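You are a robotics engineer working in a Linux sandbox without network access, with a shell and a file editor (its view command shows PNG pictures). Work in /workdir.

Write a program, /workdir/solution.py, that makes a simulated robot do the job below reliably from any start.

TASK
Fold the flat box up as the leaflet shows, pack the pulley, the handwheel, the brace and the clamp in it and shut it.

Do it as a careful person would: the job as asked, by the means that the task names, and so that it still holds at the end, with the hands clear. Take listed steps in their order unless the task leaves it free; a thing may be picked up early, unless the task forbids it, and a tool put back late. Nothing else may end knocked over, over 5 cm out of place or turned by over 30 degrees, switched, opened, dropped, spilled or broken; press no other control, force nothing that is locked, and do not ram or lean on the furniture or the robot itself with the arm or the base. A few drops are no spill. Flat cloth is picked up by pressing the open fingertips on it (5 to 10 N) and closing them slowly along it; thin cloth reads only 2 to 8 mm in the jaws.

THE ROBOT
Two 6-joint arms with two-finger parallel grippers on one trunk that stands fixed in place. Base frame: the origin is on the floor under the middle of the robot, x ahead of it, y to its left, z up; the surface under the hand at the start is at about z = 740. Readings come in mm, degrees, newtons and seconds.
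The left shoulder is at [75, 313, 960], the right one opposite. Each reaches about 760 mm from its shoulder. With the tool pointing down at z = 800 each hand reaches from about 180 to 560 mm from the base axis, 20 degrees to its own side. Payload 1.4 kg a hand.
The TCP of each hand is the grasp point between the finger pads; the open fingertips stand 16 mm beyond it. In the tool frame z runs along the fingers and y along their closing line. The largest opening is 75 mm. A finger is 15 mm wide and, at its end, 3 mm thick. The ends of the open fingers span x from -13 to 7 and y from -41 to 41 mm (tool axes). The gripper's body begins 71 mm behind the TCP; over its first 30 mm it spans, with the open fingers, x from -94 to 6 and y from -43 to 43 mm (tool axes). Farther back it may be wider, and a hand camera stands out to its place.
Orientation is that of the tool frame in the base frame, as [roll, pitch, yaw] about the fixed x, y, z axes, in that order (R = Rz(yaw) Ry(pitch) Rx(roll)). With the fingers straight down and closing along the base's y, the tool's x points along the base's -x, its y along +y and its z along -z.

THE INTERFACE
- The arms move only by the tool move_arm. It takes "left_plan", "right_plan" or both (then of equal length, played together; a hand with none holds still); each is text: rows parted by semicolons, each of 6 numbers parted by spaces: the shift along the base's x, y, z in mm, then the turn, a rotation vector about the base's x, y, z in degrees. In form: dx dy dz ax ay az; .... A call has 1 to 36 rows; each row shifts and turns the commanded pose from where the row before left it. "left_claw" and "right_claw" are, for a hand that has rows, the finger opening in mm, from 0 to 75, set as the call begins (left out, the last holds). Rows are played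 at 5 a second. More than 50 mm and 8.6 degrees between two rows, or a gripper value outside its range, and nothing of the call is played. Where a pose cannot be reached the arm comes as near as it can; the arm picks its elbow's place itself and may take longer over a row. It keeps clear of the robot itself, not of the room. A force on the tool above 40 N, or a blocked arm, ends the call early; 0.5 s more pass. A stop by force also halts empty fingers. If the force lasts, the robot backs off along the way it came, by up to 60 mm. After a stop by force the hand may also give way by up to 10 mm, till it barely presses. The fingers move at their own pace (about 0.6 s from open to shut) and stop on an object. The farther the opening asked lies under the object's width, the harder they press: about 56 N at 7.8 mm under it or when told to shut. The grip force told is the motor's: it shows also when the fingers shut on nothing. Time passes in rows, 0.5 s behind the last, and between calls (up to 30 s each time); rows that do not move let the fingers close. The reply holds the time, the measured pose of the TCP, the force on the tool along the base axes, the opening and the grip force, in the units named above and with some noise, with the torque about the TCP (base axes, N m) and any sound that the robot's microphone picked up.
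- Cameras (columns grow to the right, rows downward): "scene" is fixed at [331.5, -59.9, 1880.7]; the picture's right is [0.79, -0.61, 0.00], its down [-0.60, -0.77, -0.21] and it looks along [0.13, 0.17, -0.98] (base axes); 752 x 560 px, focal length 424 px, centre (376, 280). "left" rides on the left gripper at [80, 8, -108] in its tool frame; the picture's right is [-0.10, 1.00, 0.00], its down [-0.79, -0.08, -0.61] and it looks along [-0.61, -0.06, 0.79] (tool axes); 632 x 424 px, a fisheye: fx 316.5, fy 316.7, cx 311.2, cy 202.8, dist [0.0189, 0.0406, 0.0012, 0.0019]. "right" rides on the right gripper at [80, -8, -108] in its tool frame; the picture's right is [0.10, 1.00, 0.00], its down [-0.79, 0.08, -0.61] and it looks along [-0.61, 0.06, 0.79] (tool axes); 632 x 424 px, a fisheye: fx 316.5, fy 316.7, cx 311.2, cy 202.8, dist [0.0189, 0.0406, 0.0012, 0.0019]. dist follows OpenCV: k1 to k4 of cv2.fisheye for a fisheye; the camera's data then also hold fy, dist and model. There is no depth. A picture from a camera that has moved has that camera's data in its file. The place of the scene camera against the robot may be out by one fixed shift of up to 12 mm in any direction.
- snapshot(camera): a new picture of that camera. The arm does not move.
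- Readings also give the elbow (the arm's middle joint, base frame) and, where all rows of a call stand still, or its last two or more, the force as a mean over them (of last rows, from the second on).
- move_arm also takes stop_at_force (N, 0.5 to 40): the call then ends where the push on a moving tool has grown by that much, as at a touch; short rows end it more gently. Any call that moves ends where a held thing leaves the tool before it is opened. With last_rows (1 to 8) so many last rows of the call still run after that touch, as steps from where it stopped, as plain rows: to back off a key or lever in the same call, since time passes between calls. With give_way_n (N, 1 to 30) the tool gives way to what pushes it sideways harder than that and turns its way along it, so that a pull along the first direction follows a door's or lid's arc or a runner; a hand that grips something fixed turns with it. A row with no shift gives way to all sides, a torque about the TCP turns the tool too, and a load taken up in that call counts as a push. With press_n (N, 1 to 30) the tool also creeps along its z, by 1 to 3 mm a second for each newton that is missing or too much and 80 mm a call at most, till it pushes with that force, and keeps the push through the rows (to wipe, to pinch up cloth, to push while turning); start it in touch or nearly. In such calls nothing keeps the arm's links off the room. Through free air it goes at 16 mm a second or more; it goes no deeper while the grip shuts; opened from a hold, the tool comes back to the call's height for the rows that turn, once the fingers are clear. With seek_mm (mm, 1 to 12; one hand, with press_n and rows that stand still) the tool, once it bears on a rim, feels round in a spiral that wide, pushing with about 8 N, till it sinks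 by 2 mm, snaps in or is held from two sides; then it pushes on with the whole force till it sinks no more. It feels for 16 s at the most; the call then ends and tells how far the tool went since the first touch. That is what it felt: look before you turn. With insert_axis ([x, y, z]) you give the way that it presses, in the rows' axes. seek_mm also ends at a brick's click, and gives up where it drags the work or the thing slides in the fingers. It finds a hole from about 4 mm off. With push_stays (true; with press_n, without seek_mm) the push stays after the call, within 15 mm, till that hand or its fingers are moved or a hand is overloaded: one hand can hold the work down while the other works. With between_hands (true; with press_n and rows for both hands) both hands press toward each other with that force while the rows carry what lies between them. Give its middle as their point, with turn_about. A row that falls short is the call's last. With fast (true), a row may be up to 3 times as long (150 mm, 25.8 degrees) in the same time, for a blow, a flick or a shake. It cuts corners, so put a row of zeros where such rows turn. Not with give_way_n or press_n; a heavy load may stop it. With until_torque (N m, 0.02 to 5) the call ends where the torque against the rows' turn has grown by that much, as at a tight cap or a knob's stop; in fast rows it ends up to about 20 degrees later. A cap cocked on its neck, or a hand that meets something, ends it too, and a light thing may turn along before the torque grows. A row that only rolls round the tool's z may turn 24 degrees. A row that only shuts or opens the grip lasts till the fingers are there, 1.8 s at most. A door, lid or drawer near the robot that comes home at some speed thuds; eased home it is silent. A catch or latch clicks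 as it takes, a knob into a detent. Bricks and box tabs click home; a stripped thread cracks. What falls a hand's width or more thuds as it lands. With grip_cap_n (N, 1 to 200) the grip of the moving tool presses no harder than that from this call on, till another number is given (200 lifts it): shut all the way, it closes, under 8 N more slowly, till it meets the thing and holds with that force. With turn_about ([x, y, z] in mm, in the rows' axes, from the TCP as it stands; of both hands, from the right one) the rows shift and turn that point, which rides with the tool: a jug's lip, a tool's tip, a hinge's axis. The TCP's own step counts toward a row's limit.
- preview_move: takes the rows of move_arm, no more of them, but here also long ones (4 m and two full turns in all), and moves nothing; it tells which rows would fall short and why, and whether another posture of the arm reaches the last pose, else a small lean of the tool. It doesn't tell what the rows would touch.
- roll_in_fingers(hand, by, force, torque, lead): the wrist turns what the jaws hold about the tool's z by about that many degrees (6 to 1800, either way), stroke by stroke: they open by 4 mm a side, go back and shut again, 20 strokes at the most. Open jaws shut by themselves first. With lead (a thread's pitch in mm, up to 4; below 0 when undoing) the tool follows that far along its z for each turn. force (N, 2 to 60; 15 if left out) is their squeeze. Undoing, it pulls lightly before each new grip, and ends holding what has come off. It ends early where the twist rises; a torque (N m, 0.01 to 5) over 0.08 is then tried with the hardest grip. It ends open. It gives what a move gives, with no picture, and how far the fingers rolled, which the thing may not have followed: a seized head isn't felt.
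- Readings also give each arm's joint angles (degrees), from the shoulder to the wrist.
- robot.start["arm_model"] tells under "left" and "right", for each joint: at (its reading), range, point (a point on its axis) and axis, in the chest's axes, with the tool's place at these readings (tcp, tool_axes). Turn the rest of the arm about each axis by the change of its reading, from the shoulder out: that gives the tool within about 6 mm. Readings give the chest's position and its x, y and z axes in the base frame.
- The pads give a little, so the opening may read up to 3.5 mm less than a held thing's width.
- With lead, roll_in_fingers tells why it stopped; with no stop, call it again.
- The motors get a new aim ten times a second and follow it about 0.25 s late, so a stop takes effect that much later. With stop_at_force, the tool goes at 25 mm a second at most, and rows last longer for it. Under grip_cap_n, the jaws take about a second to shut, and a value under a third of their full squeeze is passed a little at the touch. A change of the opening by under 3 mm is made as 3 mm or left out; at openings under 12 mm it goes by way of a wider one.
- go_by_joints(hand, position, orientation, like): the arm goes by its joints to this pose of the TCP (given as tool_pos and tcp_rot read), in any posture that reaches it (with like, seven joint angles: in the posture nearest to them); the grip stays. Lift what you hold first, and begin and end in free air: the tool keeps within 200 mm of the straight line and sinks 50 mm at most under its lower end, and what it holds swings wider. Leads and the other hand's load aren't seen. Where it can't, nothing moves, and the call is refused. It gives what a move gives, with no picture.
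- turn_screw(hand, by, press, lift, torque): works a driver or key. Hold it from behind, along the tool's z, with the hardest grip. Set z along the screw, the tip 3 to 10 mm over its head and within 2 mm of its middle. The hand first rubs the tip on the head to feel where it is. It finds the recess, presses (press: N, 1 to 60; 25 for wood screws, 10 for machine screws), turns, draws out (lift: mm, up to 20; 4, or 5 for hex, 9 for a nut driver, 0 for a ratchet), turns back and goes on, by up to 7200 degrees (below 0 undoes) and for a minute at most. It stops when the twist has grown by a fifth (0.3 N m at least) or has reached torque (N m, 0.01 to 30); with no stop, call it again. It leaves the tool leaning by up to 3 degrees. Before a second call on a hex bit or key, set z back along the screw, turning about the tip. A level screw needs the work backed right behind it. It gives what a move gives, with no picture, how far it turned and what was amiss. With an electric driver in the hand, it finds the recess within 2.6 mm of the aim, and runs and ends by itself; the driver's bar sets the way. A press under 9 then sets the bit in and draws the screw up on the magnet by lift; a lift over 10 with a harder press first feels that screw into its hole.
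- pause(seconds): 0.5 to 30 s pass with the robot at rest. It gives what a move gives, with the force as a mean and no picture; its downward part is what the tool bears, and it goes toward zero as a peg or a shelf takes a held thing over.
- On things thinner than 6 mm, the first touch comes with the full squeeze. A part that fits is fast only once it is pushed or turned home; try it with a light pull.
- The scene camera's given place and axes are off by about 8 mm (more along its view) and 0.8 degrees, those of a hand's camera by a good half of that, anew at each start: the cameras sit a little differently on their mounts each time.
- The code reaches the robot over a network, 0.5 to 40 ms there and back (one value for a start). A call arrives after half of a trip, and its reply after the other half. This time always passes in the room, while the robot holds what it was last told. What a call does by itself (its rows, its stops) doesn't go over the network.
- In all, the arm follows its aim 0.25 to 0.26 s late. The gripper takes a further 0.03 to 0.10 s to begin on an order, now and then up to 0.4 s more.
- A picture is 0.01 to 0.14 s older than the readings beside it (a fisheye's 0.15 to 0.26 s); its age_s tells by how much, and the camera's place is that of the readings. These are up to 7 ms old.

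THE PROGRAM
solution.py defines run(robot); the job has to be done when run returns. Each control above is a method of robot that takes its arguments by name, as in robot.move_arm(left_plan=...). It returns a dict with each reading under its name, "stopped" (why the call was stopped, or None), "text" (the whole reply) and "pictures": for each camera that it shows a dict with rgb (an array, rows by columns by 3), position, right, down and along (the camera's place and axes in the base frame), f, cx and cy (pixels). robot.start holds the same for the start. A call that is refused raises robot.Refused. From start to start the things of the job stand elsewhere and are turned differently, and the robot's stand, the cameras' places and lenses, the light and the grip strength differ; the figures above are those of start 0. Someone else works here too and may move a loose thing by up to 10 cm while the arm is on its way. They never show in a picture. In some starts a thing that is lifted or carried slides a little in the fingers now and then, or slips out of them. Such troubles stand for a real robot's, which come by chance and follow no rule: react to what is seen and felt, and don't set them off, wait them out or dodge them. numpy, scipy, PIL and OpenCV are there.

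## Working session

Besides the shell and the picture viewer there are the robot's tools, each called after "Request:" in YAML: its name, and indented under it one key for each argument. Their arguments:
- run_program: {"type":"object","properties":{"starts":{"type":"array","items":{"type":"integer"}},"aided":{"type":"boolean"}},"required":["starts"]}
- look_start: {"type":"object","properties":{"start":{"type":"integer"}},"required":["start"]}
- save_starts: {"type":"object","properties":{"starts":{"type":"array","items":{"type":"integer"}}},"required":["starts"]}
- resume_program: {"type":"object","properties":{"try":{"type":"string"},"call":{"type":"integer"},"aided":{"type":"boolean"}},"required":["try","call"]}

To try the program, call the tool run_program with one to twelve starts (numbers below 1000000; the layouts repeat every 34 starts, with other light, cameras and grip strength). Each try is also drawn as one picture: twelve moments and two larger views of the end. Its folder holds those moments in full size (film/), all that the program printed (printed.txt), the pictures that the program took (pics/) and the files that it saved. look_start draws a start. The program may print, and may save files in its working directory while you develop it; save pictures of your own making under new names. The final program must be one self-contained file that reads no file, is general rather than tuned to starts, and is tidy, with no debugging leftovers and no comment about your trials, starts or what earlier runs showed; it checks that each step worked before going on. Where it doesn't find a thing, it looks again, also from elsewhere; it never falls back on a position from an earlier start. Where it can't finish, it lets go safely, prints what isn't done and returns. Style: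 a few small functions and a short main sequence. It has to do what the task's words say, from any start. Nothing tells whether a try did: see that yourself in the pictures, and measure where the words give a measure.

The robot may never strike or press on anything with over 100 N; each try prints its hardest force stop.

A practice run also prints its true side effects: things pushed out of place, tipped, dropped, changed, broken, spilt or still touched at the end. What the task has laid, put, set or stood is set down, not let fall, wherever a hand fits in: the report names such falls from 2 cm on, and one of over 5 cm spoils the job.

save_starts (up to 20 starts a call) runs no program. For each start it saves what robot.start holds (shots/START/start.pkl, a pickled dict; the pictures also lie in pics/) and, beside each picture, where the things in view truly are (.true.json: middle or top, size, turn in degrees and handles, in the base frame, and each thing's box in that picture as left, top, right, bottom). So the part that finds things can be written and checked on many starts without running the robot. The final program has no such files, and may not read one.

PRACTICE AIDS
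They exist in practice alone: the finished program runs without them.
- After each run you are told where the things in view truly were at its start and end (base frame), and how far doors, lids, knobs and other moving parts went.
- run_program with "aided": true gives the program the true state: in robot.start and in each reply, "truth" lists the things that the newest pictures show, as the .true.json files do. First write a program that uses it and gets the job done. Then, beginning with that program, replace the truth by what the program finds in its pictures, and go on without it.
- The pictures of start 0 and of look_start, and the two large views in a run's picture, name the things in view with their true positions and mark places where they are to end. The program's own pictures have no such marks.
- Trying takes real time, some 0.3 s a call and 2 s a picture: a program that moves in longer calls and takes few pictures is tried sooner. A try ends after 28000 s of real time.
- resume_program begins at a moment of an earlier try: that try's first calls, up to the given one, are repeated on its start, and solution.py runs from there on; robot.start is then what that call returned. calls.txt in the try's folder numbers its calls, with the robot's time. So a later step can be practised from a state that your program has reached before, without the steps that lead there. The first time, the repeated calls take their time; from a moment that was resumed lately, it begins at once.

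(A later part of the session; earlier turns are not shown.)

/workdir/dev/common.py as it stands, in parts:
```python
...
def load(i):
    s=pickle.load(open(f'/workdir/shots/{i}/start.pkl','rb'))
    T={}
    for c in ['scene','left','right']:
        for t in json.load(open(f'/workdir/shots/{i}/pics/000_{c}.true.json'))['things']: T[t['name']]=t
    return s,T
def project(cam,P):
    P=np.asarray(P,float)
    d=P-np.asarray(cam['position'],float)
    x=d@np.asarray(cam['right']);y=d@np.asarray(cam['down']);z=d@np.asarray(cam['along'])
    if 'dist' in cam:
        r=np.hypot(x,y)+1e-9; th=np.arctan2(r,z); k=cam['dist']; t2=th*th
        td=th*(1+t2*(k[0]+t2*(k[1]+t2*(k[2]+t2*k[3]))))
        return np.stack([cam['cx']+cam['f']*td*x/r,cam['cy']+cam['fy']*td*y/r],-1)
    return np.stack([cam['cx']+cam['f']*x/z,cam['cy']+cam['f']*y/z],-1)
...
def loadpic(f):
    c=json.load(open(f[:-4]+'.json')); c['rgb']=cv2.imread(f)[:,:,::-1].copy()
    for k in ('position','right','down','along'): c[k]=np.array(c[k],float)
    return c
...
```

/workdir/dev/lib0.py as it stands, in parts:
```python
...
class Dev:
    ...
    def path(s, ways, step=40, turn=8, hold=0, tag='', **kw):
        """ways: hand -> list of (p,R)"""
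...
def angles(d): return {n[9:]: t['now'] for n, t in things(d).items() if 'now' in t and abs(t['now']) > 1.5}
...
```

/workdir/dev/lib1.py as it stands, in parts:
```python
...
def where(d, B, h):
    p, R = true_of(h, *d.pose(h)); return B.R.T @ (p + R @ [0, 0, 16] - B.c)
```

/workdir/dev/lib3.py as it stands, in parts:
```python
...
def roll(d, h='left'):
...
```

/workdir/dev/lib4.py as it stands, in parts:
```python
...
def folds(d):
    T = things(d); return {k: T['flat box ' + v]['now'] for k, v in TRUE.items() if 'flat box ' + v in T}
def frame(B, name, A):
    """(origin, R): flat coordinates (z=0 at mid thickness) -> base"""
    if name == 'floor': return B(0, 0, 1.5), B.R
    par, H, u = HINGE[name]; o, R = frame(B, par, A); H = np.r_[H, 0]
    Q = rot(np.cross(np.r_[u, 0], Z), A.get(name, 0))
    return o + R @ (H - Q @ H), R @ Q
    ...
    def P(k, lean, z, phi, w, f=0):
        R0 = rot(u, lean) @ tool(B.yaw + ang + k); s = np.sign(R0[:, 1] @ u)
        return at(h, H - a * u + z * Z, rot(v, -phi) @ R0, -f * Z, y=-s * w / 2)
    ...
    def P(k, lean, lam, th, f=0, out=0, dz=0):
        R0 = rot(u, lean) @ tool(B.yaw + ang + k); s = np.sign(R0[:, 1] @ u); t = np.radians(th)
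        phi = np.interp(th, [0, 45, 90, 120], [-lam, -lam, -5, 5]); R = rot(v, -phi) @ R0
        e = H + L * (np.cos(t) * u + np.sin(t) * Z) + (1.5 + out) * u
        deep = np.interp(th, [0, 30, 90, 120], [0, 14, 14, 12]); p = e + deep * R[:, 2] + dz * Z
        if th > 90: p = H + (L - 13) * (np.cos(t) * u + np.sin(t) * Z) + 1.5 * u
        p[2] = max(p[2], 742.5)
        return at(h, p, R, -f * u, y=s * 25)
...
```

```bash
cd /workdir; cat > src/a_math.py <<'EOF'
"""Folds the flat box, packs the four parts and shuts it.

Box frame: origin at the middle of the box's floor on the table, +y toward the lid, z up.
Lengths are in mm, angles in degrees, forces in N.
"""
import cv2
import numpy as np
from scipy.ndimage import map_coordinates
from scipy.spatial.transform import Rotation

X, Y, Z = np.eye(3)
TABLE = 740.0
SIDE = {'left': 1, 'right': -1}
DOWN = np.diag([-1.0, 1.0, -1.0])


class Failed(Exception):
    """A step did not give what it should."""


def need(ok, what):
    if not ok:
        raise Failed(what)


# ---------------------------------------------------------------- geometry and arm model

def rot(axis, deg):
    x, y, z = axis
    K = np.array([[0, -z, y], [z, 0, -x], [-y, x, 0]]) / np.sqrt(x * x + y * y + z * z)
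    a = np.radians(deg)
    return np.eye(3) + np.sin(a) * K + (1 - np.cos(a)) * K @ K


def turned(v):
    a = np.linalg.norm(v)
    return rot(v, a) if a > 1e-9 else np.eye(3)


def rotvec(R):
    return np.degrees(Rotation.from_matrix(R).as_rotvec())


def wrap(deg):
    return (deg + 180) % 360 - 180


def upright(yaw):
    """The tool pointing down, its fingers closing along the direction yaw + 90."""
    return rot(Z, yaw) @ DOWN


WRIST_TO_TCP = np.array([44, 0, 166.3])
LOW = np.array([-148, -88, 16, -88, 2, -118])
HIGH = np.array([173, 118, 175, 88, 178, 118])
JOINT_STIFFNESS = np.array([333, 333, 333, 15, 15, 15.0])  # N m per radian


def fk(hand, q, err=np.zeros(8)):
    """TCP pose at joint angles q; err: shift and tilt of the arm's foot, errors of its lengths."""
    m = SIDE[hand]
    R = turned([err[3], err[4], 0]) @ rot(Z, -m * q[0])
    p = np.array([60, 300.0 * m, 919]) + err[:3] + R @ [20, 0, 41]
    R = R @ rot(Y, q[1])
    p = p + R @ [0, 0, 264 + err[5]]
    R = R @ rot(Y, q[2] - 90)
    p = p + R @ [245 + err[6], 0, 60]
    R = R @ rot(Y, q[3] - 90)
    p = p + R @ [0, 0, -74 - err[7]]
    R = R @ rot(X, m * (q[4] - 90)) @ rot(Z, m * q[5]) @ DOWN
    return p + R @ WRIST_TO_TCP, R


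def ik(hand, p, R):
    """Joint angles for a TCP pose, and the margin to the nearest limit (below 0: out of reach)."""
    m = SIDE[hand]
    w = p - R @ WRIST_TO_TCP - [60, 300 * m, 960]
    a = np.arctan2(w[1], w[0])
    L = rot(Z, -np.degrees(a)) @ R
    lean, tilt = np.arcsin(np.clip(L[1, 2], -1, 1)), np.arctan2(L[0, 2], -L[2, 2])
    r, z = np.hypot(w[0], w[1]) - 20 - 74 * np.sin(tilt), w[2] + 74 * np.cos(tilt)
    upper, fore, span = 264.0, np.hypot(245, 60), np.hypot(r, z)
    c = (span ** 2 - upper ** 2 - fore ** 2) / (2 * upper * fore)
    elbow = np.arccos(np.clip(c, -1, 1))
    q2 = np.arctan2(r, z) - np.arctan2(fore * np.sin(elbow), upper + fore * np.cos(elbow))
    q3 = elbow + np.arctan2(60, 245)
    B = (rot(Y, -np.degrees(tilt)) @ rot(X, np.degrees(lean)) @ DOWN).T @ L
    q = np.degrees([-m * a, q2, q3, np.pi - tilt - q2 - q3, np.pi / 2 + m * lean,
                    -m * np.arctan2(B[1, 0], B[0, 0])])
    return q, min(np.min(q - LOW), np.min(HIGH - q), upper + fore - span)


def jacobian(hand, q, point):
    """How a point of the tool moves with each joint, in m per radian."""
    def place(angles):
        p, R = fk(hand, angles)
        return p + R @ point
    here = place(q)
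    return np.array([place(q + 0.01 * e) - here for e in np.eye(6)]).T / np.radians(10)

EOF
cat > src/b_box.py <<'EOF'

# ---------------------------------------------------------------- the box as hinged panels

def mirrored(points):
    return [(-x, y) for x, y in points[::-1]]


def whole(half):
    return half + mirrored(half)


# name: parent, a point on the hinge, the way the panel lies from it, outline (all on the flat blank)
PANELS = {
    'floor': (None, None, None, whole([(96.5, -84), (96.5, 84)])),
    'front': ('floor', (0, -84), (0, -1), whole([(97.3, -132.5), (97.3, -84)])),
    'rim': ('front', (0, -132.5), (0, -1), whole([(94, -139), (94, -132.5)])),
    'inner': ('rim', (0, -139), (0, -1), whole([(37, -186), (38, -189), (68, -189), (69, -186), (91, -186), (94, -139)])),
    'back': ('floor', (0, 84), (0, 1), whole([(96.6, 84), (96.6, 132)])),
    'lid': ('back', (0, 132), (0, 1), whole([(93.5, 132), (93.5, 290)])),
    'flap': ('lid', (0, 290), (0, 1), whole([(87, 290), (75, 329.2)])),
}
for s, end, flip in ((1, 'near', list), (-1, 'far', mirrored)):
    PANELS.update({
        end + ' side': ('floor', (96.5 * s, 0), (s, 0), flip([(96.5, -81), (144.7, -81), (144.7, 81), (96.5, 81)])),
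        end + ' front ear': (end + ' side', (120 * s, -81), (0, -1),
                             flip([(100.2, -81), (100.2, -139.8), (133.2, -139.9), (143, -120), (143, -81)])),
        end + ' back ear': (end + ' side', (120 * s, 81), (0, 1),
                            flip([(100.2, 81), (142.8, 81), (142.7, 118), (133, 136.2), (100.2, 136.2)])),
        end + ' wing': ('lid', (93.5 * s, 200), (s, 0),
                        flip([(93.5, 139), (103, 141), (113, 148), (122, 163), (132, 184), (131.6, 270), (93.5, 284)])),
    })
FOLDS = list(PANELS)[1:]


def rim_samples(outline, gap=5.0):
    """Points along an outline, and the outline's direction at each."""
    points, ways = [], []
    for a, b in zip(np.array(outline, float), np.roll(outline, -1, 0)):
        length = np.linalg.norm(b - a)
        n = max(1, int(length / gap))
        points += [a + (b - a) * (k + 0.5) / n for k in range(n)]
        ways += [(b - a) / length] * n
    return np.c_[points, np.zeros(len(points))], np.c_[ways, np.zeros(len(ways))]


RIMS = {name: rim_samples(panel[3]) for name, panel in PANELS.items()}
OWNER = np.concatenate([[name] * len(RIMS[name][0]) for name in PANELS])


def carried_by(name):
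    return [name] + [c for child, panel in PANELS.items() if panel[0] == name for c in carried_by(child)]


MOVES_WITH = {name: np.isin(OWNER, carried_by(name)) for name in FOLDS}


class Box:
    """The box's place and fold angles; called with a point of the box frame, it gives that in the base frame."""

    def __init__(self, state):
        self.centre, self.yaw = np.array([state[0], state[1], TABLE]), state[2]
        self.R = rot(Z, self.yaw)
        self.fold = dict(zip(FOLDS, state[3:]))
        self.frames, self.hinges = {'floor': (self(0, 0, 1.5), self.R)}, {}
        for name in FOLDS:
            parent, point, way, _ = PANELS[name]
            origin, R = self.frames[parent]
            point, axis = np.array([*point, 0.0]), np.array([way[1], -way[0], 0.0])
            Q = rot(axis, self.fold[name])
            self.frames[name] = origin + R @ (point - Q @ point), R @ Q
            self.hinges[name] = origin + R @ point, R @ axis

    def __call__(self, x, y, z):
        return self.centre + self.R @ [x, y, z]

    def rims(self):
        """Points on all panels' rims, with the rim's direction and the panel's normal at each."""
        parts = [(origin + RIMS[name][0] @ R.T, RIMS[name][1] @ R.T, np.tile(R[:, 2], (len(RIMS[name][0]), 1)))
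                 for name, (origin, R) in self.frames.items()]
        return [np.concatenate(part) for part in zip(*parts)]

EOF
cat > src/c_vision.py <<'EOF'

# ---------------------------------------------------------------- pictures

MOUNT = {hand: (np.array([79.8, 7.8 * m, -107.7]),
                Rotation.from_matrix([[-0.0974 * m, 0.9952, 0], [-0.787, -0.077 * m, -0.6121],
                                      [-0.6092, -0.0596 * m, 0.7908]]).as_matrix()) for hand, m in SIDE.items()}
FINGERTIP = np.array([3.0, 0.8, 16.0])  # the corner of a fingertip that tops it in the hand camera's picture


class Picture:
    """A picture with its lens, and what in it is card (+1), bare table (-1) or neither (0)."""

    def __init__(self, name, data, white=None):
        self.name, self.data = name, data
        self.place = np.array(data['position'], float)
        self.axes = Rotation.from_matrix([data['right'], data['down'], data['along']]).as_matrix()
        rgb = data['rgb'].astype(np.float32)
        self.blue = cv2.GaussianBlur(rgb[..., 2], (0, 0), 0.6)
        log = np.log(cv2.GaussianBlur(rgb, (0, 0), 0.9) + 4)
        self.light = np.exp(log.mean(2))
        colour = np.dstack([log[..., 0] - log[..., 2], log[..., 1] - (log[..., 0] + log[..., 2]) / 2])
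        if white is None:
            bright = (self.light > np.percentile(self.light, 70)) & (np.abs(colour[..., 0] - 0.09) < 0.22)
            white = np.median(colour[bright], 0)
        self.white, self.colour = white, colour - white
        warm, green = self.colour[..., 0], self.colour[..., 1]
        card = (warm > 0.21) & (warm < 0.75) & (np.abs(green - 0.05) < 0.09) & (self.light > 22)
        self.kind = card.astype(np.float32) - ((warm <= 0.21) & (self.light > 62))
        if name != 'scene':
            self.kind[320:] = 0
            R = self.axes.T @ MOUNT[name][1]
            self.joints = ik(name, self.place - R @ MOUNT[name][0], R)[0]

    def pixels(self, v):
        """Pixels of points given in the camera's frame."""
        d = self.data
        if 'dist' not in d:
            return v[..., :2] / v[..., 2:] * d['f'] + [d['cx'] - 0.5, d['cy'] - 0.5]
        r = np.hypot(v[..., 0], v[..., 1]) + 1e-9
        a = np.minimum(np.arctan2(r, v[..., 2]), 1.55)
        a = a * (1 + sum(k * a ** (2 * i + 2) for i, k in enumerate(d['dist'])))
        return v[..., :2] * (a / r)[..., None] * [d['f'], d['fy']] + [d['cx'] - 0.5, d['cy'] - 0.5]

    def read(self, image, uv):
        return map_coordinates(image, [uv[..., 1], uv[..., 0]], order=1)

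    def drawn(self, outlines):
        """Mask of the panels, given the pixels of their rims."""
        mask = np.zeros(self.kind.shape, np.uint8)
        for uv in outlines:
            for name in PANELS:
                cv2.fillPoly(mask, [np.round(uv[OWNER == name] * 8).astype(np.int32)], 1, shift=3)
        return mask

    def card_edges(self, uv, outward, reach):
        """How far out from each point the nearest edge from card to table lies, and where one was found."""
        steps = np.arange(-reach.max() - 5, reach.max() + 5.5).round()
        kind = self.read(self.kind, uv[:, None] + outward[:, None] * steps[:, None])
        edge = (kind[:, :-7] > 0.5) & (kind[:, 2:-5] > 0.5) & (kind[:, 5:-2] < -0.5) & (kind[:, 7:] < -0.5)
        middle = steps[:-7] + 3.5
        cost = np.where(edge & (np.abs(middle) <= reach[:, None]), np.abs(middle), np.inf)
        found, rough = np.isfinite(cost.min(1)), middle[cost.argmin(1)]
        fine = rough[:, None] + np.arange(-4, 4.1, 0.5)
        blue = self.read(self.blue, uv[:, None] + outward[:, None] * fine[..., None])
        rise = blue[:, 2:] - blue[:, :-2]
        rows, k = np.arange(len(uv)), rise[:, 1:-1].argmax(1) + 1
        a, b, c = rise[rows, k - 1], rise[rows, k], rise[rows, k + 1]
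        shift = fine[rows, k + 1] + 0.25 * np.clip((a - c) / np.minimum(a - 2 * b + c, -1e-6), -2, 2)
        return shift, found & (b > 3)

    def fingertip(self, near):
        """The top of the dark finger that ends near a pixel, or None where its background is dark too."""
        u, v = np.round(near).astype(int)
        patch = cv2.resize(self.data['rgb'][v - 36:v + 44, u - 36:u + 36].max(2).astype(np.float32), None, fx=4, fy=4)
        patch = cv2.GaussianBlur(patch, (0, 0), 2)
        count, labels, stats, _ = cv2.connectedComponentsWithStats((patch < 0.6 * np.median(patch[:120])).astype(np.uint8))
        if count < 2:
            return None
        finger = 1 + stats[1:, 4].argmax()
        top, height = stats[finger, 1], stats[finger, 3]
        widths = (labels == finger).sum(1)
        if top < 8 or top + height < len(patch) or widths[top + 16] > 40 or not 24 < widths[top + 60] < 72:
            return None
        return np.array([u - 36 + (np.nonzero(labels[top:top + 8] == finger)[1].mean() + 0.5) / 4 - 0.5,
                         v - 36 + top / 4 - 0.5])


# ---------------------------------------------------------------- what is known of box, cameras and arms

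PLACE, ANGLES, SCENE = np.arange(3), np.arange(3, 3 + len(FOLDS)), np.arange(17, 23)
ARM = {'left': np.arange(23, 49), 'right': np.arange(49, 75)}  # joint offsets, foot and lengths, camera mount, play
PLAY = np.array([0.12, 0.1, 0.15, 0.3, 0.3, 0.4])


class Belief:
    """One Kalman filter over the box's place and folds and the errors of cameras and arms."""

    def __init__(self):
        arm = np.r_[0.6, 0.8, 1, 2.5, 2, 2.5, 4, 3, 3, 0.25, 0.25, 1.5, 2, 1.5, 4, 4, 6, 0.4, 0.4, 0.4, PLAY]
        self.x = np.zeros(75)
        self.P = np.diag(np.r_[15, 15, 3, [0.3] * len(FOLDS), 10, 10, 12, 0.8, 0.8, 0.8, arm, arm] ** 2)
        self.joints, self.white = {}, {}

    @property
    def box(self):
        return Box(self.x[:17])

    def loosen(self, which, spread):
        self.P[which, which] += np.square(spread)

    def expect(self, folds, spread):
        """Take it that these folds now stand at about these angles."""
        for name, angle in folds.items():
            i = ANGLES[FOLDS.index(name)]
            self.P[i], self.P[:, i] = 0, 0
            self.x[i], self.P[i, i] = angle, spread ** 2

    def true_pose(self, hand, q, x=None):
        e = (self.x if x is None else x)[ARM[hand]]
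        return fk(hand, q + e[:6] + e[20:], e[6:14])

    def camera(self, pic, x=None):
        """Place and axes of the camera that took a picture."""
        x = self.x if x is None else x
        if pic.name == 'scene':
            return pic.place + x[SCENE[:3]], turned(x[SCENE[3:]]) @ pic.axes
        p, R = self.true_pose(pic.name, pic.joints, x)
        e, (place, axes) = x[ARM[pic.name][14:20]], MOUNT[pic.name]
        return p + R @ (place + e[:3]), turned(e[3:]) @ axes @ R.T

    def project(self, pic, points):
        place, axes = self.camera(pic)
        return pic.pixels((points - place) @ axes.T)

    def picture(self, name, data):
        pic = Picture(name, data, self.white.get(name))
        self.white[name] = pic.white
        if name != 'scene':
            keep = np.exp(-np.abs(pic.joints - self.joints.get(name, pic.joints)).max() / 25) * 0.95
            play, self.joints[name] = ARM[name][20:], pic.joints
            self.x[play] *= keep
            self.P[play] *= keep
            self.P[:, play] *= keep
            self.loosen(play, PLAY * np.sqrt(1 - keep ** 2))
        return pic

    def outline(self, pic, x):
        """The box's outline in a picture: pixels, outward normals, and how each point moves with the state."""
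        box, (place, axes) = Box(x[:17]), self.camera(pic, x)
        points, ways, normals = box.rims()

        def seen(p):
            return pic.pixels((p - place) @ axes.T)
        faces = seen(points + 1.5 * normals), seen(points - 1.5 * normals)
        mask = pic.drawn(faces).astype(np.float32)
        along = seen(points + 0.5 * ways) - seen(points - 0.5 * ways)
        across = along[:, ::-1] * [1, -1] / (np.linalg.norm(along, axis=1)[:, None] + 1e-9)
        index, outward = np.tile(np.arange(len(points)), 2), np.r_[across, -across]
        upper = (((faces[0] - faces[1])[index] * outward).sum(1) > 0)[:, None]
        uv = np.where(upper, faces[0][index], faces[1][index])
        free = sum(pic.read(mask, uv + k * outward) for k in (2, 4, 7)) < 0.3
        size = (632, 318) if pic.name != 'scene' else pic.kind.shape[::-1]
        free &= (uv > 6).all(1) & (uv < np.subtract(size, 6)).all(1)
        index, outward, uv = index[free], outward[free], uv[free]
        points = points[index] + np.where(upper[free], 1.5, -1.5) * normals[index]
        slope = np.stack([((seen(points + 0.1 * e) - uv) * outward).sum(1) * 10 for e in np.eye(3)], 1)
        H = np.zeros((len(uv), len(x)))
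        H[:, :2] = slope[:, :2]
        H[:, 2] = np.radians((np.cross(Z, points - box.centre) * slope).sum(1))
        for i, name in zip(ANGLES, FOLDS):
            point, axis = box.hinges[name]
            H[:, i] = np.radians((np.cross(axis, points - point) * slope).sum(1)) * MOVES_WITH[name][index]
        for i in SCENE if pic.name == 'scene' else ARM[pic.name]:
            place2, axes2 = self.camera(pic, x + 0.01 * np.eye(len(x))[i])
            H[:, i] = (((points - place2) @ axes2.T @ axes + place - points) * slope).sum(1) * 100
        return uv, outward, H

    def fit(self, pic):
        """Take in a picture's outline of the box if it agrees; gives the share of the outline that does."""
        x, known = self.x, np.linalg.inv(self.P)
        for shrink in (1, 1, 0.6, 0.35, 0.2, 0.1, 0.05, 0, 0):
            uv, outward, H = self.outline(pic, x)
            if len(uv) < 12:
                return 0.0
            reach = np.clip(3 * shrink * np.sqrt(np.einsum('ij,jk,ik->i', H, self.P, H, optimize=True)), 3.5, 70)
            shift, found = pic.card_edges(uv, outward, reach)
            if found.sum() < 12:
                return 0.0
            A, r, scale = H[found], shift[found], np.maximum(reach[found] / 6, 0.6)
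            step = np.zeros(len(x))
            for k in range(4):
                weight = 1 / (1 + ((r - A @ step) / (scale * (3 if k == 0 else 1))) ** 2) / (2.5 * scale) ** 2
                information = known + (A.T * weight) @ A
                step = np.linalg.solve(information, A.T @ (weight * r) - known @ (x - self.x))
            x = x + step
        inside, outside = (pic.read(pic.kind, uv + k * outward) for k in (-3, 4))
        good = (np.abs(r - A @ step) < 1.5).sum()
        share = good / max(((inside != 0) & (outside != 0)).sum(), good, 1)
        if share > 0.55 and good >= 12:
            self.x, self.P = x, np.linalg.inv(information)
        return share

    def fit_fingertips(self, pic, width):
        """Take in where a hand's camera sees its own fingertips; gives how many it saw."""
        mount, count = ARM[pic.name][14:20], 0
        for finger in (1, -1):
            def seen(e):
                tip = (FINGERTIP + width / 2 * Y) * [1, finger, 1]
                return pic.pixels(turned(e[3:]) @ MOUNT[pic.name][1] @ (tip - MOUNT[pic.name][0] - e[:3]))
            e = self.x[mount]
            found = pic.fingertip(seen(e))
            if found is not None:
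                H = np.zeros((2, len(self.x)))
                H[:, mount] = np.array([seen(e + 0.01 * k) - seen(e) for k in np.eye(6)]).T * 100
                S, miss = H @ self.P @ H.T + np.eye(2), found - seen(e)
                if miss @ np.linalg.solve(S, miss) < 20:
                    gain = self.P @ H.T @ np.linalg.inv(S)
                    self.x, self.P, count = self.x + gain @ miss, self.P - gain @ H @ self.P, count + 1
        return count

    def from_above(self, pic, image, height=3.0):
        """A picture's layer laid out on the table: 4 mm cells, rows along x from 0, columns along y from -800."""
        xs, ys = np.meshgrid(np.arange(0, 1000, 4.0), np.arange(-800, 600, 4.0), indexing='ij')
        uv = self.project(pic, np.dstack([xs, ys, np.full_like(xs, TABLE + height)])).astype(np.float32)
        return cv2.remap(image, uv[..., 0], uv[..., 1], cv2.INTER_LINEAR)

    def search(self, pics, turns):
        """Set the box's place to where, among these turns, its shape covers the most card in the pictures."""
        kind = np.clip(sum(self.from_above(pic, pic.kind) for pic in pics), -1, 1)
        kind, best = np.pad(kind, 90), (-np.inf,)
        for yaw in turns:
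            box = Box(np.r_[self.x[:2], yaw, self.x[ANGLES]])
            points, eye = box.rims()[0], self.camera(pics[0])[0]
            points = eye + (points - eye) * (eye[2] - TABLE - 3) / (eye[2] - points[:, 2:])
            shape = np.zeros((181, 181), np.uint8)
            for name in PANELS:
                cv2.fillPoly(shape, [np.round((points - box.centre)[OWNER == name][:, 1::-1] / 4 + 90).astype(np.int32)], 1)
            pattern = 2 * shape.astype(np.float32) - cv2.dilate(shape, np.ones((9, 9), np.uint8))
            _, score, _, (j, i) = cv2.minMaxLoc(cv2.matchTemplate(kind, pattern, cv2.TM_CCORR))
            best = max(best, (score / shape.sum(), 4 * i, 4 * j - 800, yaw))
        self.P[PLACE], self.P[:, PLACE] = 0, 0
        self.x[PLACE] = best[1:]
        self.loosen(PLACE, [20, 20, 3])
        return best[0]

    def search_fold(self, pic, name, angles):
        """Set a fold to the angle, of these, at which the box's shape agrees best with a picture."""
        def score(angle):
            x = self.x[:17].copy()
            x[ANGLES[FOLDS.index(name)]] = angle
            points, _, normals = Box(x).rims()
            mask = pic.drawn([self.project(pic, points + k * normals) for k in (1.5, -1.5)])
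            return pic.kind[mask > 0].sum() - 0.5 * abs(angle - self.box.fold[name])
        self.expect({name: max(angles, key=score)}, 6)

EOF
cat > dev/v1.py <<'EOF'
import sys, glob, time; sys.path.insert(0,'dev')
from common import load, loadpic
for f in ('a_math','b_box','c_vision'): exec(open(f'src/{f}.py').read())
np.set_printoptions(precision=1, suppress=True, linewidth=200)
D={h:[] for h in SIDE}
for i in range(34):
    s,T=load(i); b=Belief(); t=time.time(); pic=b.picture('scene',s['pictures']['scene']); sc=b.search([pic],range(0,360,3)); x0=b.x[:3].copy(); t1=time.time(); sh=b.fit(pic); tb=T['flat box']
    o=[]
    for h in SIDE:
        p=Picture(h,s['pictures'][h]); w=s[h+'_gripper_width']
        for fg in (1,-1):
            tip=(FINGERTIP+w/2*Y)*[1,fg,1]; uv=p.pixels(MOUNT[h][1]@(tip-MOUNT[h][0])); f=p.fingertip(uv); o.append(None if f is None else f-uv)
        D[h].append(o[-2:])
    print(i,round(sc,2),round(sh,2),b.x[:2]-tb['centre'][:2],round(wrap(b.x[2]-tb['yaw']),1),'%.1f %.1f'%(t1-t,time.time()-t1),*o)
for h in SIDE:
    v=np.array([np.r_[a,b] for a,b in D[h] if a is not None and b is not None]); print(h,len(v),v.mean(0),v.std(0))
EOF
python3 dev/v1.py
```

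```text
0 0.94 0.85 [19.6  8.5] -0.5 1.2 0.2 None None None None
1 0.7 0.89 [-5.3 -8.1] 0.1 1.3 0.2 None None None None
2 1.1 0.84 [3.8 4. ] -0.3 1.2 0.2 [ 0.5 -7.5] None None None
3 0.53 0.7 [-2.6 -0.1] -0.2 1.2 0.2 None None None None
4 0.7 0.8 [1.6 8. ] 0.4 1.2 0.2 None None None [1.6 3.3]
5 1.1 0.99 [-10.6  -1.1] -0.7 1.3 0.2 None None None [-6.3  2.8]
6 1.09 0.9 [-11.5  -4.3] 0.3 1.2 0.1 None None None [ 4.  -8.5]
7 1.07 0.86 [-8.9 -4.1] 0.2 1.0 0.2 None None None None
8 0.78 0.98 [-0.6  4.5] -0.5 1.2 0.2 None None None [-4.6 -2. ]
9 0.94 1.0 [27.8 -2.8] 0.3 1.1 0.2 None None None None
10 0.66 0.82 [6.1 1.3] 0.7 1.3 0.2 [-9.1  8.3] None None [ 4.7 -2.7]
11 1.06 0.77 [11.1 -5.9] 0.4 1.5 0.2 None None None [-4.9  5. ]
12 0.95 0.8 [-13.5  -8.3] 0.9 1.5 0.2 None None None None
13 1.09 0.95 [-11.5  -4.6] 0.9 1.4 0.2 [ 1.7 -3. ] None None [ 3.  -3.7]
14 0.69 0.84 [-7.9  0.1] -0.3 1.3 0.2 None None None None
15 0.95 0.98 [-3.1 -0.4] -0.7 1.2 0.2 None None None None
16 1.01 0.9 [-3.2  6.4] -0.2 1.4 0.2 None None None None
17 0.64 0.58 [2.9 0.5] -0.8 1.1 0.2 None None None [-5.8 -2.7]
18 1.1 1.0 [1.9 9.9] 0.5 1.3 0.2 None None None [  3.6 -10. ]
19 0.71 0.88 [-1.7  0.8] 0.2 1.0 0.1 None None None None
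20 0.85 0.88 [-8.5 -0.7] 0.1 1.2 0.2 None [ 4.2 -3.9] None None
21 0.8 0.76 [-1.2  3.3] 0.2 1.3 0.2 None None None None
22 0.63 0.89 [ 7. 15.] 0.1 1.3 0.2 None None None [-0.3 -3.5]
23 0.82 0.9 [20.9 13.3] 1.0 1.2 0.2 None None None None
24 0.84 0.9 [1.7 0.5] -0.0 1.2 0.2 [3.8 6.3] [2.3 6.3] None [-1.3 -5.4]
25 0.82 0.9 [-16.   -0.7] 1.3 1.1 0.2 None None None None
26 1.02 0.89 [7. 7.] -0.6 1.4 0.2 [-6. -3.] None None None
27 0.56 0.79 [  2.9 -13.1] 0.9 1.4 0.2 [-17.4  -9. ] [-26.4 -18.4] None None
28 1.04 0.96 [-1.  15.8] -0.3 1.1 0.3 None None None None
29 0.76 0.85 [-5.7 -1.6] -0.5 1.4 0.2 None [ -8.8 -10.4] None None
30 1.11 0.96 [-1.3 10.7] -0.6 1.4 0.2 None None None [-2.8  9.5]
31 1.01 0.89 [ 1.1 -1. ] 0.4 1.3 0.2 None None None None
32 1.07 0.92 [ 4.5 -0.3] -0.6 1.2 0.2 None None None None
33 1.0 0.86 [ 1.  -3.6] -0.3 1.4 0.2 [-1.  -6.2] [-31.3 -20.4] None None
left 3 [ -4.9  -3.  -18.5 -10.8] [ 9.1  6.6 14.8 12.2]
right 0 nan nan/workdir/dev/v1.py:16: RuntimeWarning: Mean of empty slice.
  v=np.array([np.r_[a,b] for a,b in D[h] if a is not None and b is not None]); print(h,len(v),v.mean(0),v.std(0))
numpy/_core/_methods.py:144: RuntimeWarning: invalid value encountered in scalar divide
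  ret = ret.dtype.type(ret / rcount)
numpy/_core/_methods.py:222: RuntimeWarning: Degrees of freedom <= 0 for slice
  ret = _var(a, axis=axis, dtype=dtype, out=out, ddof=ddof,
numpy/_core/_methods.py:180: RuntimeWarning: invalid value encountered in divide
  arrmean = um.true_divide(arrmean, div, out=arrmean,
numpy/_core/_methods.py:214: RuntimeWarning: invalid value encountered in scalar divide
  ret = ret.dtype.type(ret / rcount)
```

```bash
cd /workdir; cat > dev/v2.py <<'EOF'
import sys, glob, time; sys.path.insert(0,'dev')
from common import load, loadpic
for f in ('a_math','b_box','c_vision'): exec(open(f'src/{f}.py').read())
rows=[]
for i in (0,5,6,9,12):
    s,T=load(i); r=[]
    for h in SIDE:
        p=Picture(h,s['pictures'][h]); w=s[h+'_gripper_width']
        for fg in (-1,1):
            tip=(FINGERTIP+w/2*Y)*[1,fg,1]; u,v=np.round(p.pixels(MOUNT[h][1]@(tip-MOUNT[h][0]))).astype(int)
            im=cv2.resize(s['pictures'][h]['rgb'][v-20:v+30,u-30:u+30,::-1],None,fx=4,fy=4,interpolation=cv2.INTER_CUBIC); cv2.circle(im,(122,82),2,(0,0,255),-1); r.append(im)
    rows.append(np.hstack(r))
cv2.imwrite('view/g.jpg',np.vstack(rows))
EOF
python3 dev/v2.py
```

```text
(no output)
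```

View /workdir/view/g.jpg

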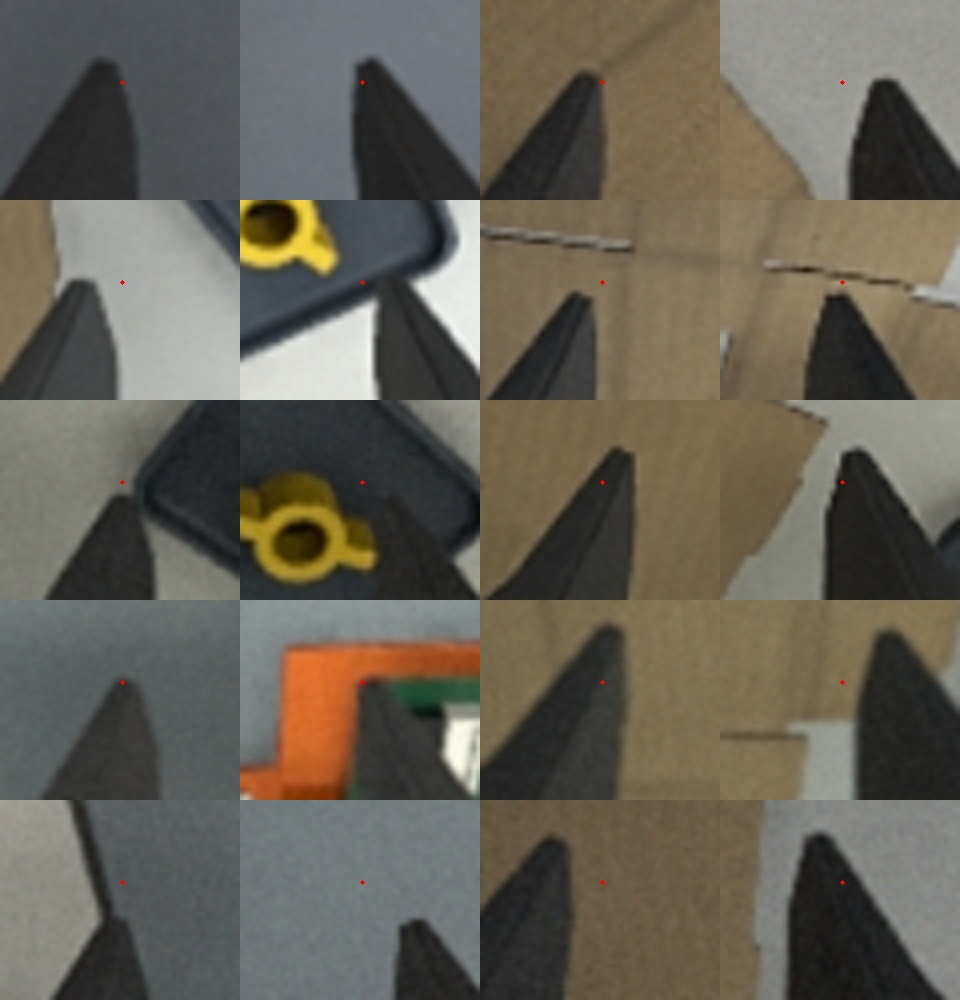

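```bash
cd /workdir; python3 - <<'EOF'
s=open('src/c_vision.py').read()
a=s.index('    def fingertip(self'); b=s.index('# ------',a)
s=s[:a]+'''    def fingertip(self, near):
        """The top of the dark finger that ends near a pixel, or None where its background is dark too."""
        u, v = np.round(near).astype(int) - [30, 28]
        patch = cv2.resize(self.data['rgb'][v:v + 68, u:u + 60].max(2).astype(np.float32), None, fx=4, fy=4)
        patch = cv2.GaussianBlur(patch, (0, 0), 2)
        level = (np.median(patch[:60]) + np.percentile(patch[-40:], 15)) / 2
        for _ in range(2):
            count, labels, stats, _ = cv2.connectedComponentsWithStats((patch < level).astype(np.uint8))
            if count < 2:
                return None
            finger = labels == 1 + stats[1:, 4].argmax()
            top, widths = finger.any(1).argmax(), finger.sum(1)
            if not (14 < top < 210 and widths[top + 16] < 46 and 52 < widths[top + 60] < 92):
                return None
            middle = np.nonzero(finger[top:top + 8])[1].mean()
            level = (patch[top - 12, int(middle)] + patch[top + 20, int(middle)]) / 2
        return np.array([u + (middle + 0.5) / 4 - 0.5, v + top / 4 - 0.5])


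'''+s[b:]
open('src/c_vision.py','w').write(s)
EOF
cat > dev/v1.py <<'EOF'
import sys, glob, time; sys.path.insert(0,'dev')
from common import load, loadpic
for f in ('a_math','b_box','c_vision'): exec(open(f'src/{f}.py').read())
np.set_printoptions(precision=1, suppress=True, linewidth=200)
D={h:[] for h in SIDE}
for i in range(34):
    s,T=load(i); o=[]
    for h in SIDE:
        p=Picture(h,s['pictures'][h]); w=s[h+'_gripper_width']
        for fg in (1,-1):
            tip=(FINGERTIP+w/2*Y)*[1,fg,1]; uv=p.pixels(MOUNT[h][1]@(tip-MOUNT[h][0])); f=p.fingertip(uv); o.append(None if f is None else f-uv)
        D[h].append(o[-2:])
for h in SIDE:
    v=np.array([np.r_[a,b] for a,b in D[h] if a is not None and b is not None]); print(h,len(v),v.mean(0),v.std(0), (v[:,0]-v[:,2]).std(), (v[:,1]-v[:,3]).std())
for r in ('007_start5','007_start6'):
  for h in SIDE:
    o=[]
    for f in sorted(glob.glob(f'runs/{r}/pics/*{h}.png')):
        p=Picture(h,loadpic(f)); t=[p.fingertip(p.pixels(MOUNT[h][1]@((FINGERTIP+37.5*Y)*[1,fg,1]-MOUNT[h][0]))) for fg in (1,-1)]
        if t[0] is not None and t[1] is not None: o.append(np.r_[t[0],t[1]])
    if o: print(r,h,len(o),np.mean(o,0),np.std(o,0))
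EOF
python3 dev/v1.py
```

```text
left 13 [ 2.8 -5.  -4.6 -5.7] [5.3 4.6 8.4 5.1] 8.060605006520758 3.325624443468297
right 31 [ 3.5 -4.  -4.7 -4.7] [5.8 6.7 5.3 7. ] 7.082144852588203 1.2104763442572382
007_start5 left 5 [399.9 162.  219.9 177.2] [0.1 0.  0.2 0. ]
007_start5 right 6 [389.9 180.8 223.2 166.6] [0.2 0.  0.3 0.3]
007_start6 left 7 [401.4 166.2 230.1 181.2] [3.7 2.9 0.2 0.1]
007_start6 right 7 [394.5 169.6 233.3 155.5] [0.2 0.1 0.2 0.2]
```

```bash
cd /workdir; cat > dev/v3.py <<'EOF'
import sys, glob, time; sys.path.insert(0,'dev')
from common import load, loadpic
for f in ('a_math','b_box','c_vision'): exec(open(f'src/{f}.py').read())
np.set_printoptions(precision=1, suppress=True, linewidth=200)
for F in ([3,.8,16],[6,1.6,16],[6.5,1.6,16],[5.5,1.8,16]):
    print(F,[ (Picture('right',load(0)[0]['pictures']['right']).pixels(MOUNT['right'][1]@((np.array(F)+37.5*Y)*[1,fg,1]-MOUNT['right'][0]))) for fg in (1,-1)])
FINGERTIP=np.array([6,1.6,16.])
for r,tr in (('007_start5',(483,-30,173.7)),('007_start6',(456,-202,162))):
    b=Belief(); fs=sorted(glob.glob(f'runs/{r}/pics/*.png'))[3:]
    pic=b.picture('scene',loadpic(fs[0])); b.search([pic],range(0,360,3)); print(b.fit(pic),b.x[:3]-tr)
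    for f in fs[1:]:
        h=f.split('_')[-1][:-4]; t=time.time(); pic=b.picture(h,loadpic(f)); n=b.fit_fingertips(pic,75) if h!='scene' and pic.fingertip(np.array([395,170])) is not None else 0
        c0=b.camera(pic); sh=b.fit(pic); c1=b.camera(pic)
        print(f[-13:-4],n,'%.2f'%sh,c1[0]-c0[0],rotvec(c1[1].T@c0[1]),'%.1f'%(time.time()-t)) if r[-1]=='6' else 0
    print(r,b.x[:3]-tr,b.x[SCENE]); 
    for h in SIDE: print(h,b.x[ARM[h]]); print('  sd',np.sqrt(np.diag(b.P))[ARM[h]])
EOF
python3 dev/v3.py
```

```text
[3, 0.8, 16] [array([391.4, 177.7]), array([229. , 164.2])]
[6, 1.6, 16] [array([394.4, 172.5]), array([227. , 158.5])]
[6.5, 1.6, 16] [array([394.7, 171.7]), array([226.9, 157.6])]
[5.5, 1.8, 16] [array([394.6, 173.5]), array([226.6, 159.4])]
1.0 [-8.3 -0.6 -0.4]
007_start5 [6.7 2.  0. ] [ 6.7  2.  -6.7 -0.2 -0.5  0.7]
left [ 0.   0.   0.4 -1.5  1.1  2.6  1.9  1.3  1.1  0.3 -0.3  0.9 -0.2 -0.6 -3.5  0.9 10.1  0.2  0.3  0.  -0.   0.   0.  -0.1  0.2  0.2]
  sd [0.3 0.4 0.4 0.3 0.2 0.3 3.3 2.2 2.2 0.2 0.2 1.  1.1 1.2 0.3 0.4 0.4 0.1 0.2 0.2 0.1 0.1 0.1 0.2 0.2 0.2]
right [ 0.3  0.3 -0.  -2.9  0.4  2.5 -3.6 -1.5  1.1 -0.3 -0.2 -0.  -1.2 -0.9  3.5  1.4  1.  -0.1 -0.1  0.1 -0.   0.   0.   0.  -0.   0.1]
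  sd [0.3 0.3 0.3 0.2 0.1 0.3 3.2 2.2 2.  0.1 0.2 0.8 0.9 1.  0.3 0.4 0.4 0.1 0.2 0.2 0.1 0.1 0.1 0.2 0.2 0.2]
0.918918918918919 [-10.   -2.2   0.3]
/006_left 0 0.91 [-3.8 -0.2 -4. ] [-0.4  1.  -0.7] 0.2
/008_left 2 0.90 [ 0.1 -0.  -0.6] [-0.1  0.1  0.1] 0.2
/010_left 0 0.87 [ 0.   0.1 -0.2] [0. 0. 0.] 0.2
/012_left 0 0.90 [-0.6  0.7 -0.4] [ 0.2  0.2 -0.1] 0.2
/014_left 2 0.85 [ 0.3 -0.3  0.2] [-0.1 -0.1 -0.1] 0.2
/016_left 0 0.86 [ 0.2 -0.2  0.1] [-0.1 -0.1 -0. ] 0.2
/019_left 0 0.81 [ 0.5 -0.5  0.1] [-0.1 -0.2 -0. ] 0.2
/021_left 0 0.82 [-0.  -0.  -0.1] [-0.  0. -0.] 0.2
/023_left 0 0.85 [-0.4  0.2 -0.1] [0.1 0.2 0. ] 0.2
/025_left 0 0.85 [ 0.5 -0.4  0.1] [-0.1 -0.2 -0.1] 0.2
/028_left 2 0.82 [-0.   0.1  0. ] [ 0.   0.  -0.1] 0.2
/030_left 0 0.84 [ 0.1 -0.2 -0.1] [-0.1 -0.  -0. ] 0.2
/032_left 0 0.82 [-0.4  0.2 -0.2] [ 0.1  0.1 -0. ] 0.2
/034_left 2 0.83 [ 0.  -0.1 -0.1] [-0. -0.  0.] 0.2
/036_left 0 0.84 [ 0.5 -0.3  0. ] [-0.1 -0.1  0. ] 0.2
/039_left 0 0.88 [-0.2  0.1 -0.2] [ 0.   0.1 -0. ] 0.2
/041_left 2 0.84 [-0. -0. -0.] [-0.  0. -0.] 0.2
/043_left 0 0.86 [-0.  -0.  -0.1] [-0.   0.  -0.1] 0.2
/045_left 0 0.85 [ 0.1 -0.1 -0.2] [-0. -0. -0.] 0.2
/048_left 2 0.87 [ 0.2 -0.1 -0.2] [-0. -0.  0.] 0.2
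/050_left 0 0.86 [-0.  -0.  -0.1] [0. 0. 0.] 0.2
/052_left 0 0.85 [-0.  -0.  -0.1] [-0.  0. -0.] 0.2
059_right 0 0.95 [-8.   1.5  3.3] [ 2.9 -2.  -1. ] 0.2
061_right 2 0.93 [ 0.7 -0.2 -0.1] [ 0.3 -0.   0. ] 0.3
063_right 0 0.93 [-0.2 -1.3 -2.9] [0.  0.  0.4] 0.2
066_right 0 0.82 [0.  0.7 1. ] [-0.1 -0.5 -0.4] 0.2
068_right 2 0.67 [-0.6  0.6 -0.8] [ 0.2 -0.  -0. ] 0.2
071_right 0 0.96 [-0.1 -0.3 -0.2] [ 0.   0.1 -0. ] 0.2
073_right 0 1.00 [-0.1 -0.8  0. ] [-0.1  0.1  0.1] 0.2
076_right 2 0.94 [ 0.7 -0.9  0.3] [ 0.1  0.  -0.1] 0.2
078_right 0 0.96 [-0.3 -0.3  0.2] [-0.   0.1  0.1] 0.2
081_right 0 0.77 [-0.7 -0.1  0.3] [ 0.1 -0.1  0.2] 0.2
083_right 0 0.98 [-0.5 -0.8  0.3] [-0.2  0.  -0. ] 0.2
086_right 0 1.00 [ 0.1 -0.4  0.3] [-0.3 -0.1  0.2] 0.2
088_right 0 1.00 [-0.6  0.8 -0.3] [0.2 0.1 0.2] 0.2
091_right 2 0.96 [ 1.  -0.6  0.2] [ 0.1 -0.2 -0.2] 0.2
093_right 0 0.84 [-0.6 -1.4 -0.4] [-0.3  0.1  0.2] 0.2
096_right 0 0.77 [ 0.1 -0.1  0.7] [ 0.1 -0.  -0. ] 0.2
098_right 2 0.93 [-0.3 -0.3 -0.7] [-0.2  0.1  0. ] 0.2
101_right 0 0.88 [0.5 0.9 0.2] [ 0.3 -0.2  0.1] 0.2
103_right 0 0.98 [-0.5 -1.6 -0. ] [-0.3  0.2 -0.3] 0.2
106_right 2 0.83 [ 0.3  0.2 -0.1] [ 0.1 -0.1 -0. ] 0.2
108_right 0 0.77 [ 0.9  0.4 -0.6] [ 0.3 -0.1  0.3] 0.2
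111_right 0 0.98 [-0.4 -0.4 -0.2] [-0.1  0.1  0. ] 0.2
114_scene 0 0.91 [-0.9  0.3 -0.2] [-0. -0.  0.] 0.2
007_start6 [4.6 1.7 0.5] [ 3.9  2.4  2.6 -0.3 -0.6  0.3]
left [-0.8  0.2  0.8 -0.3 -1.4 -0.8  3.5  1.3  2.2 -0.   0.   0.2 -0.4 -0.4  2.2 -1.4  3.8 -0.1  0.2  0.1  0.   0.1  0.  -0.2 -0.  -0. ]
  sd [0.4 0.5 0.7 0.6 0.5 0.6 3.4 2.7 2.4 0.2 0.2 1.4 1.7 1.4 0.8 1.  0.7 0.4 0.4 0.2 0.1 0.1 0.1 0.2 0.2 0.3]
right [-0.1 -0.  -0.1 -2.5 -1.   1.8 -4.8 -1.6 -0.5 -0.  -0.1 -0.5 -1.8 -0.8  1.6 -2.1 -6.5 -0.1 -0.1  0.  -0.   0.   0.   0.1 -0.  -0. ]
  sd [0.4 0.3 0.3 0.2 0.1 0.3 3.3 2.7 1.9 0.1 0.2 0.9 1.  1.1 0.3 0.4 0.4 0.1 0.2 0.2 0.1 0.1 0.1 0.2 0.2 0.2]
```

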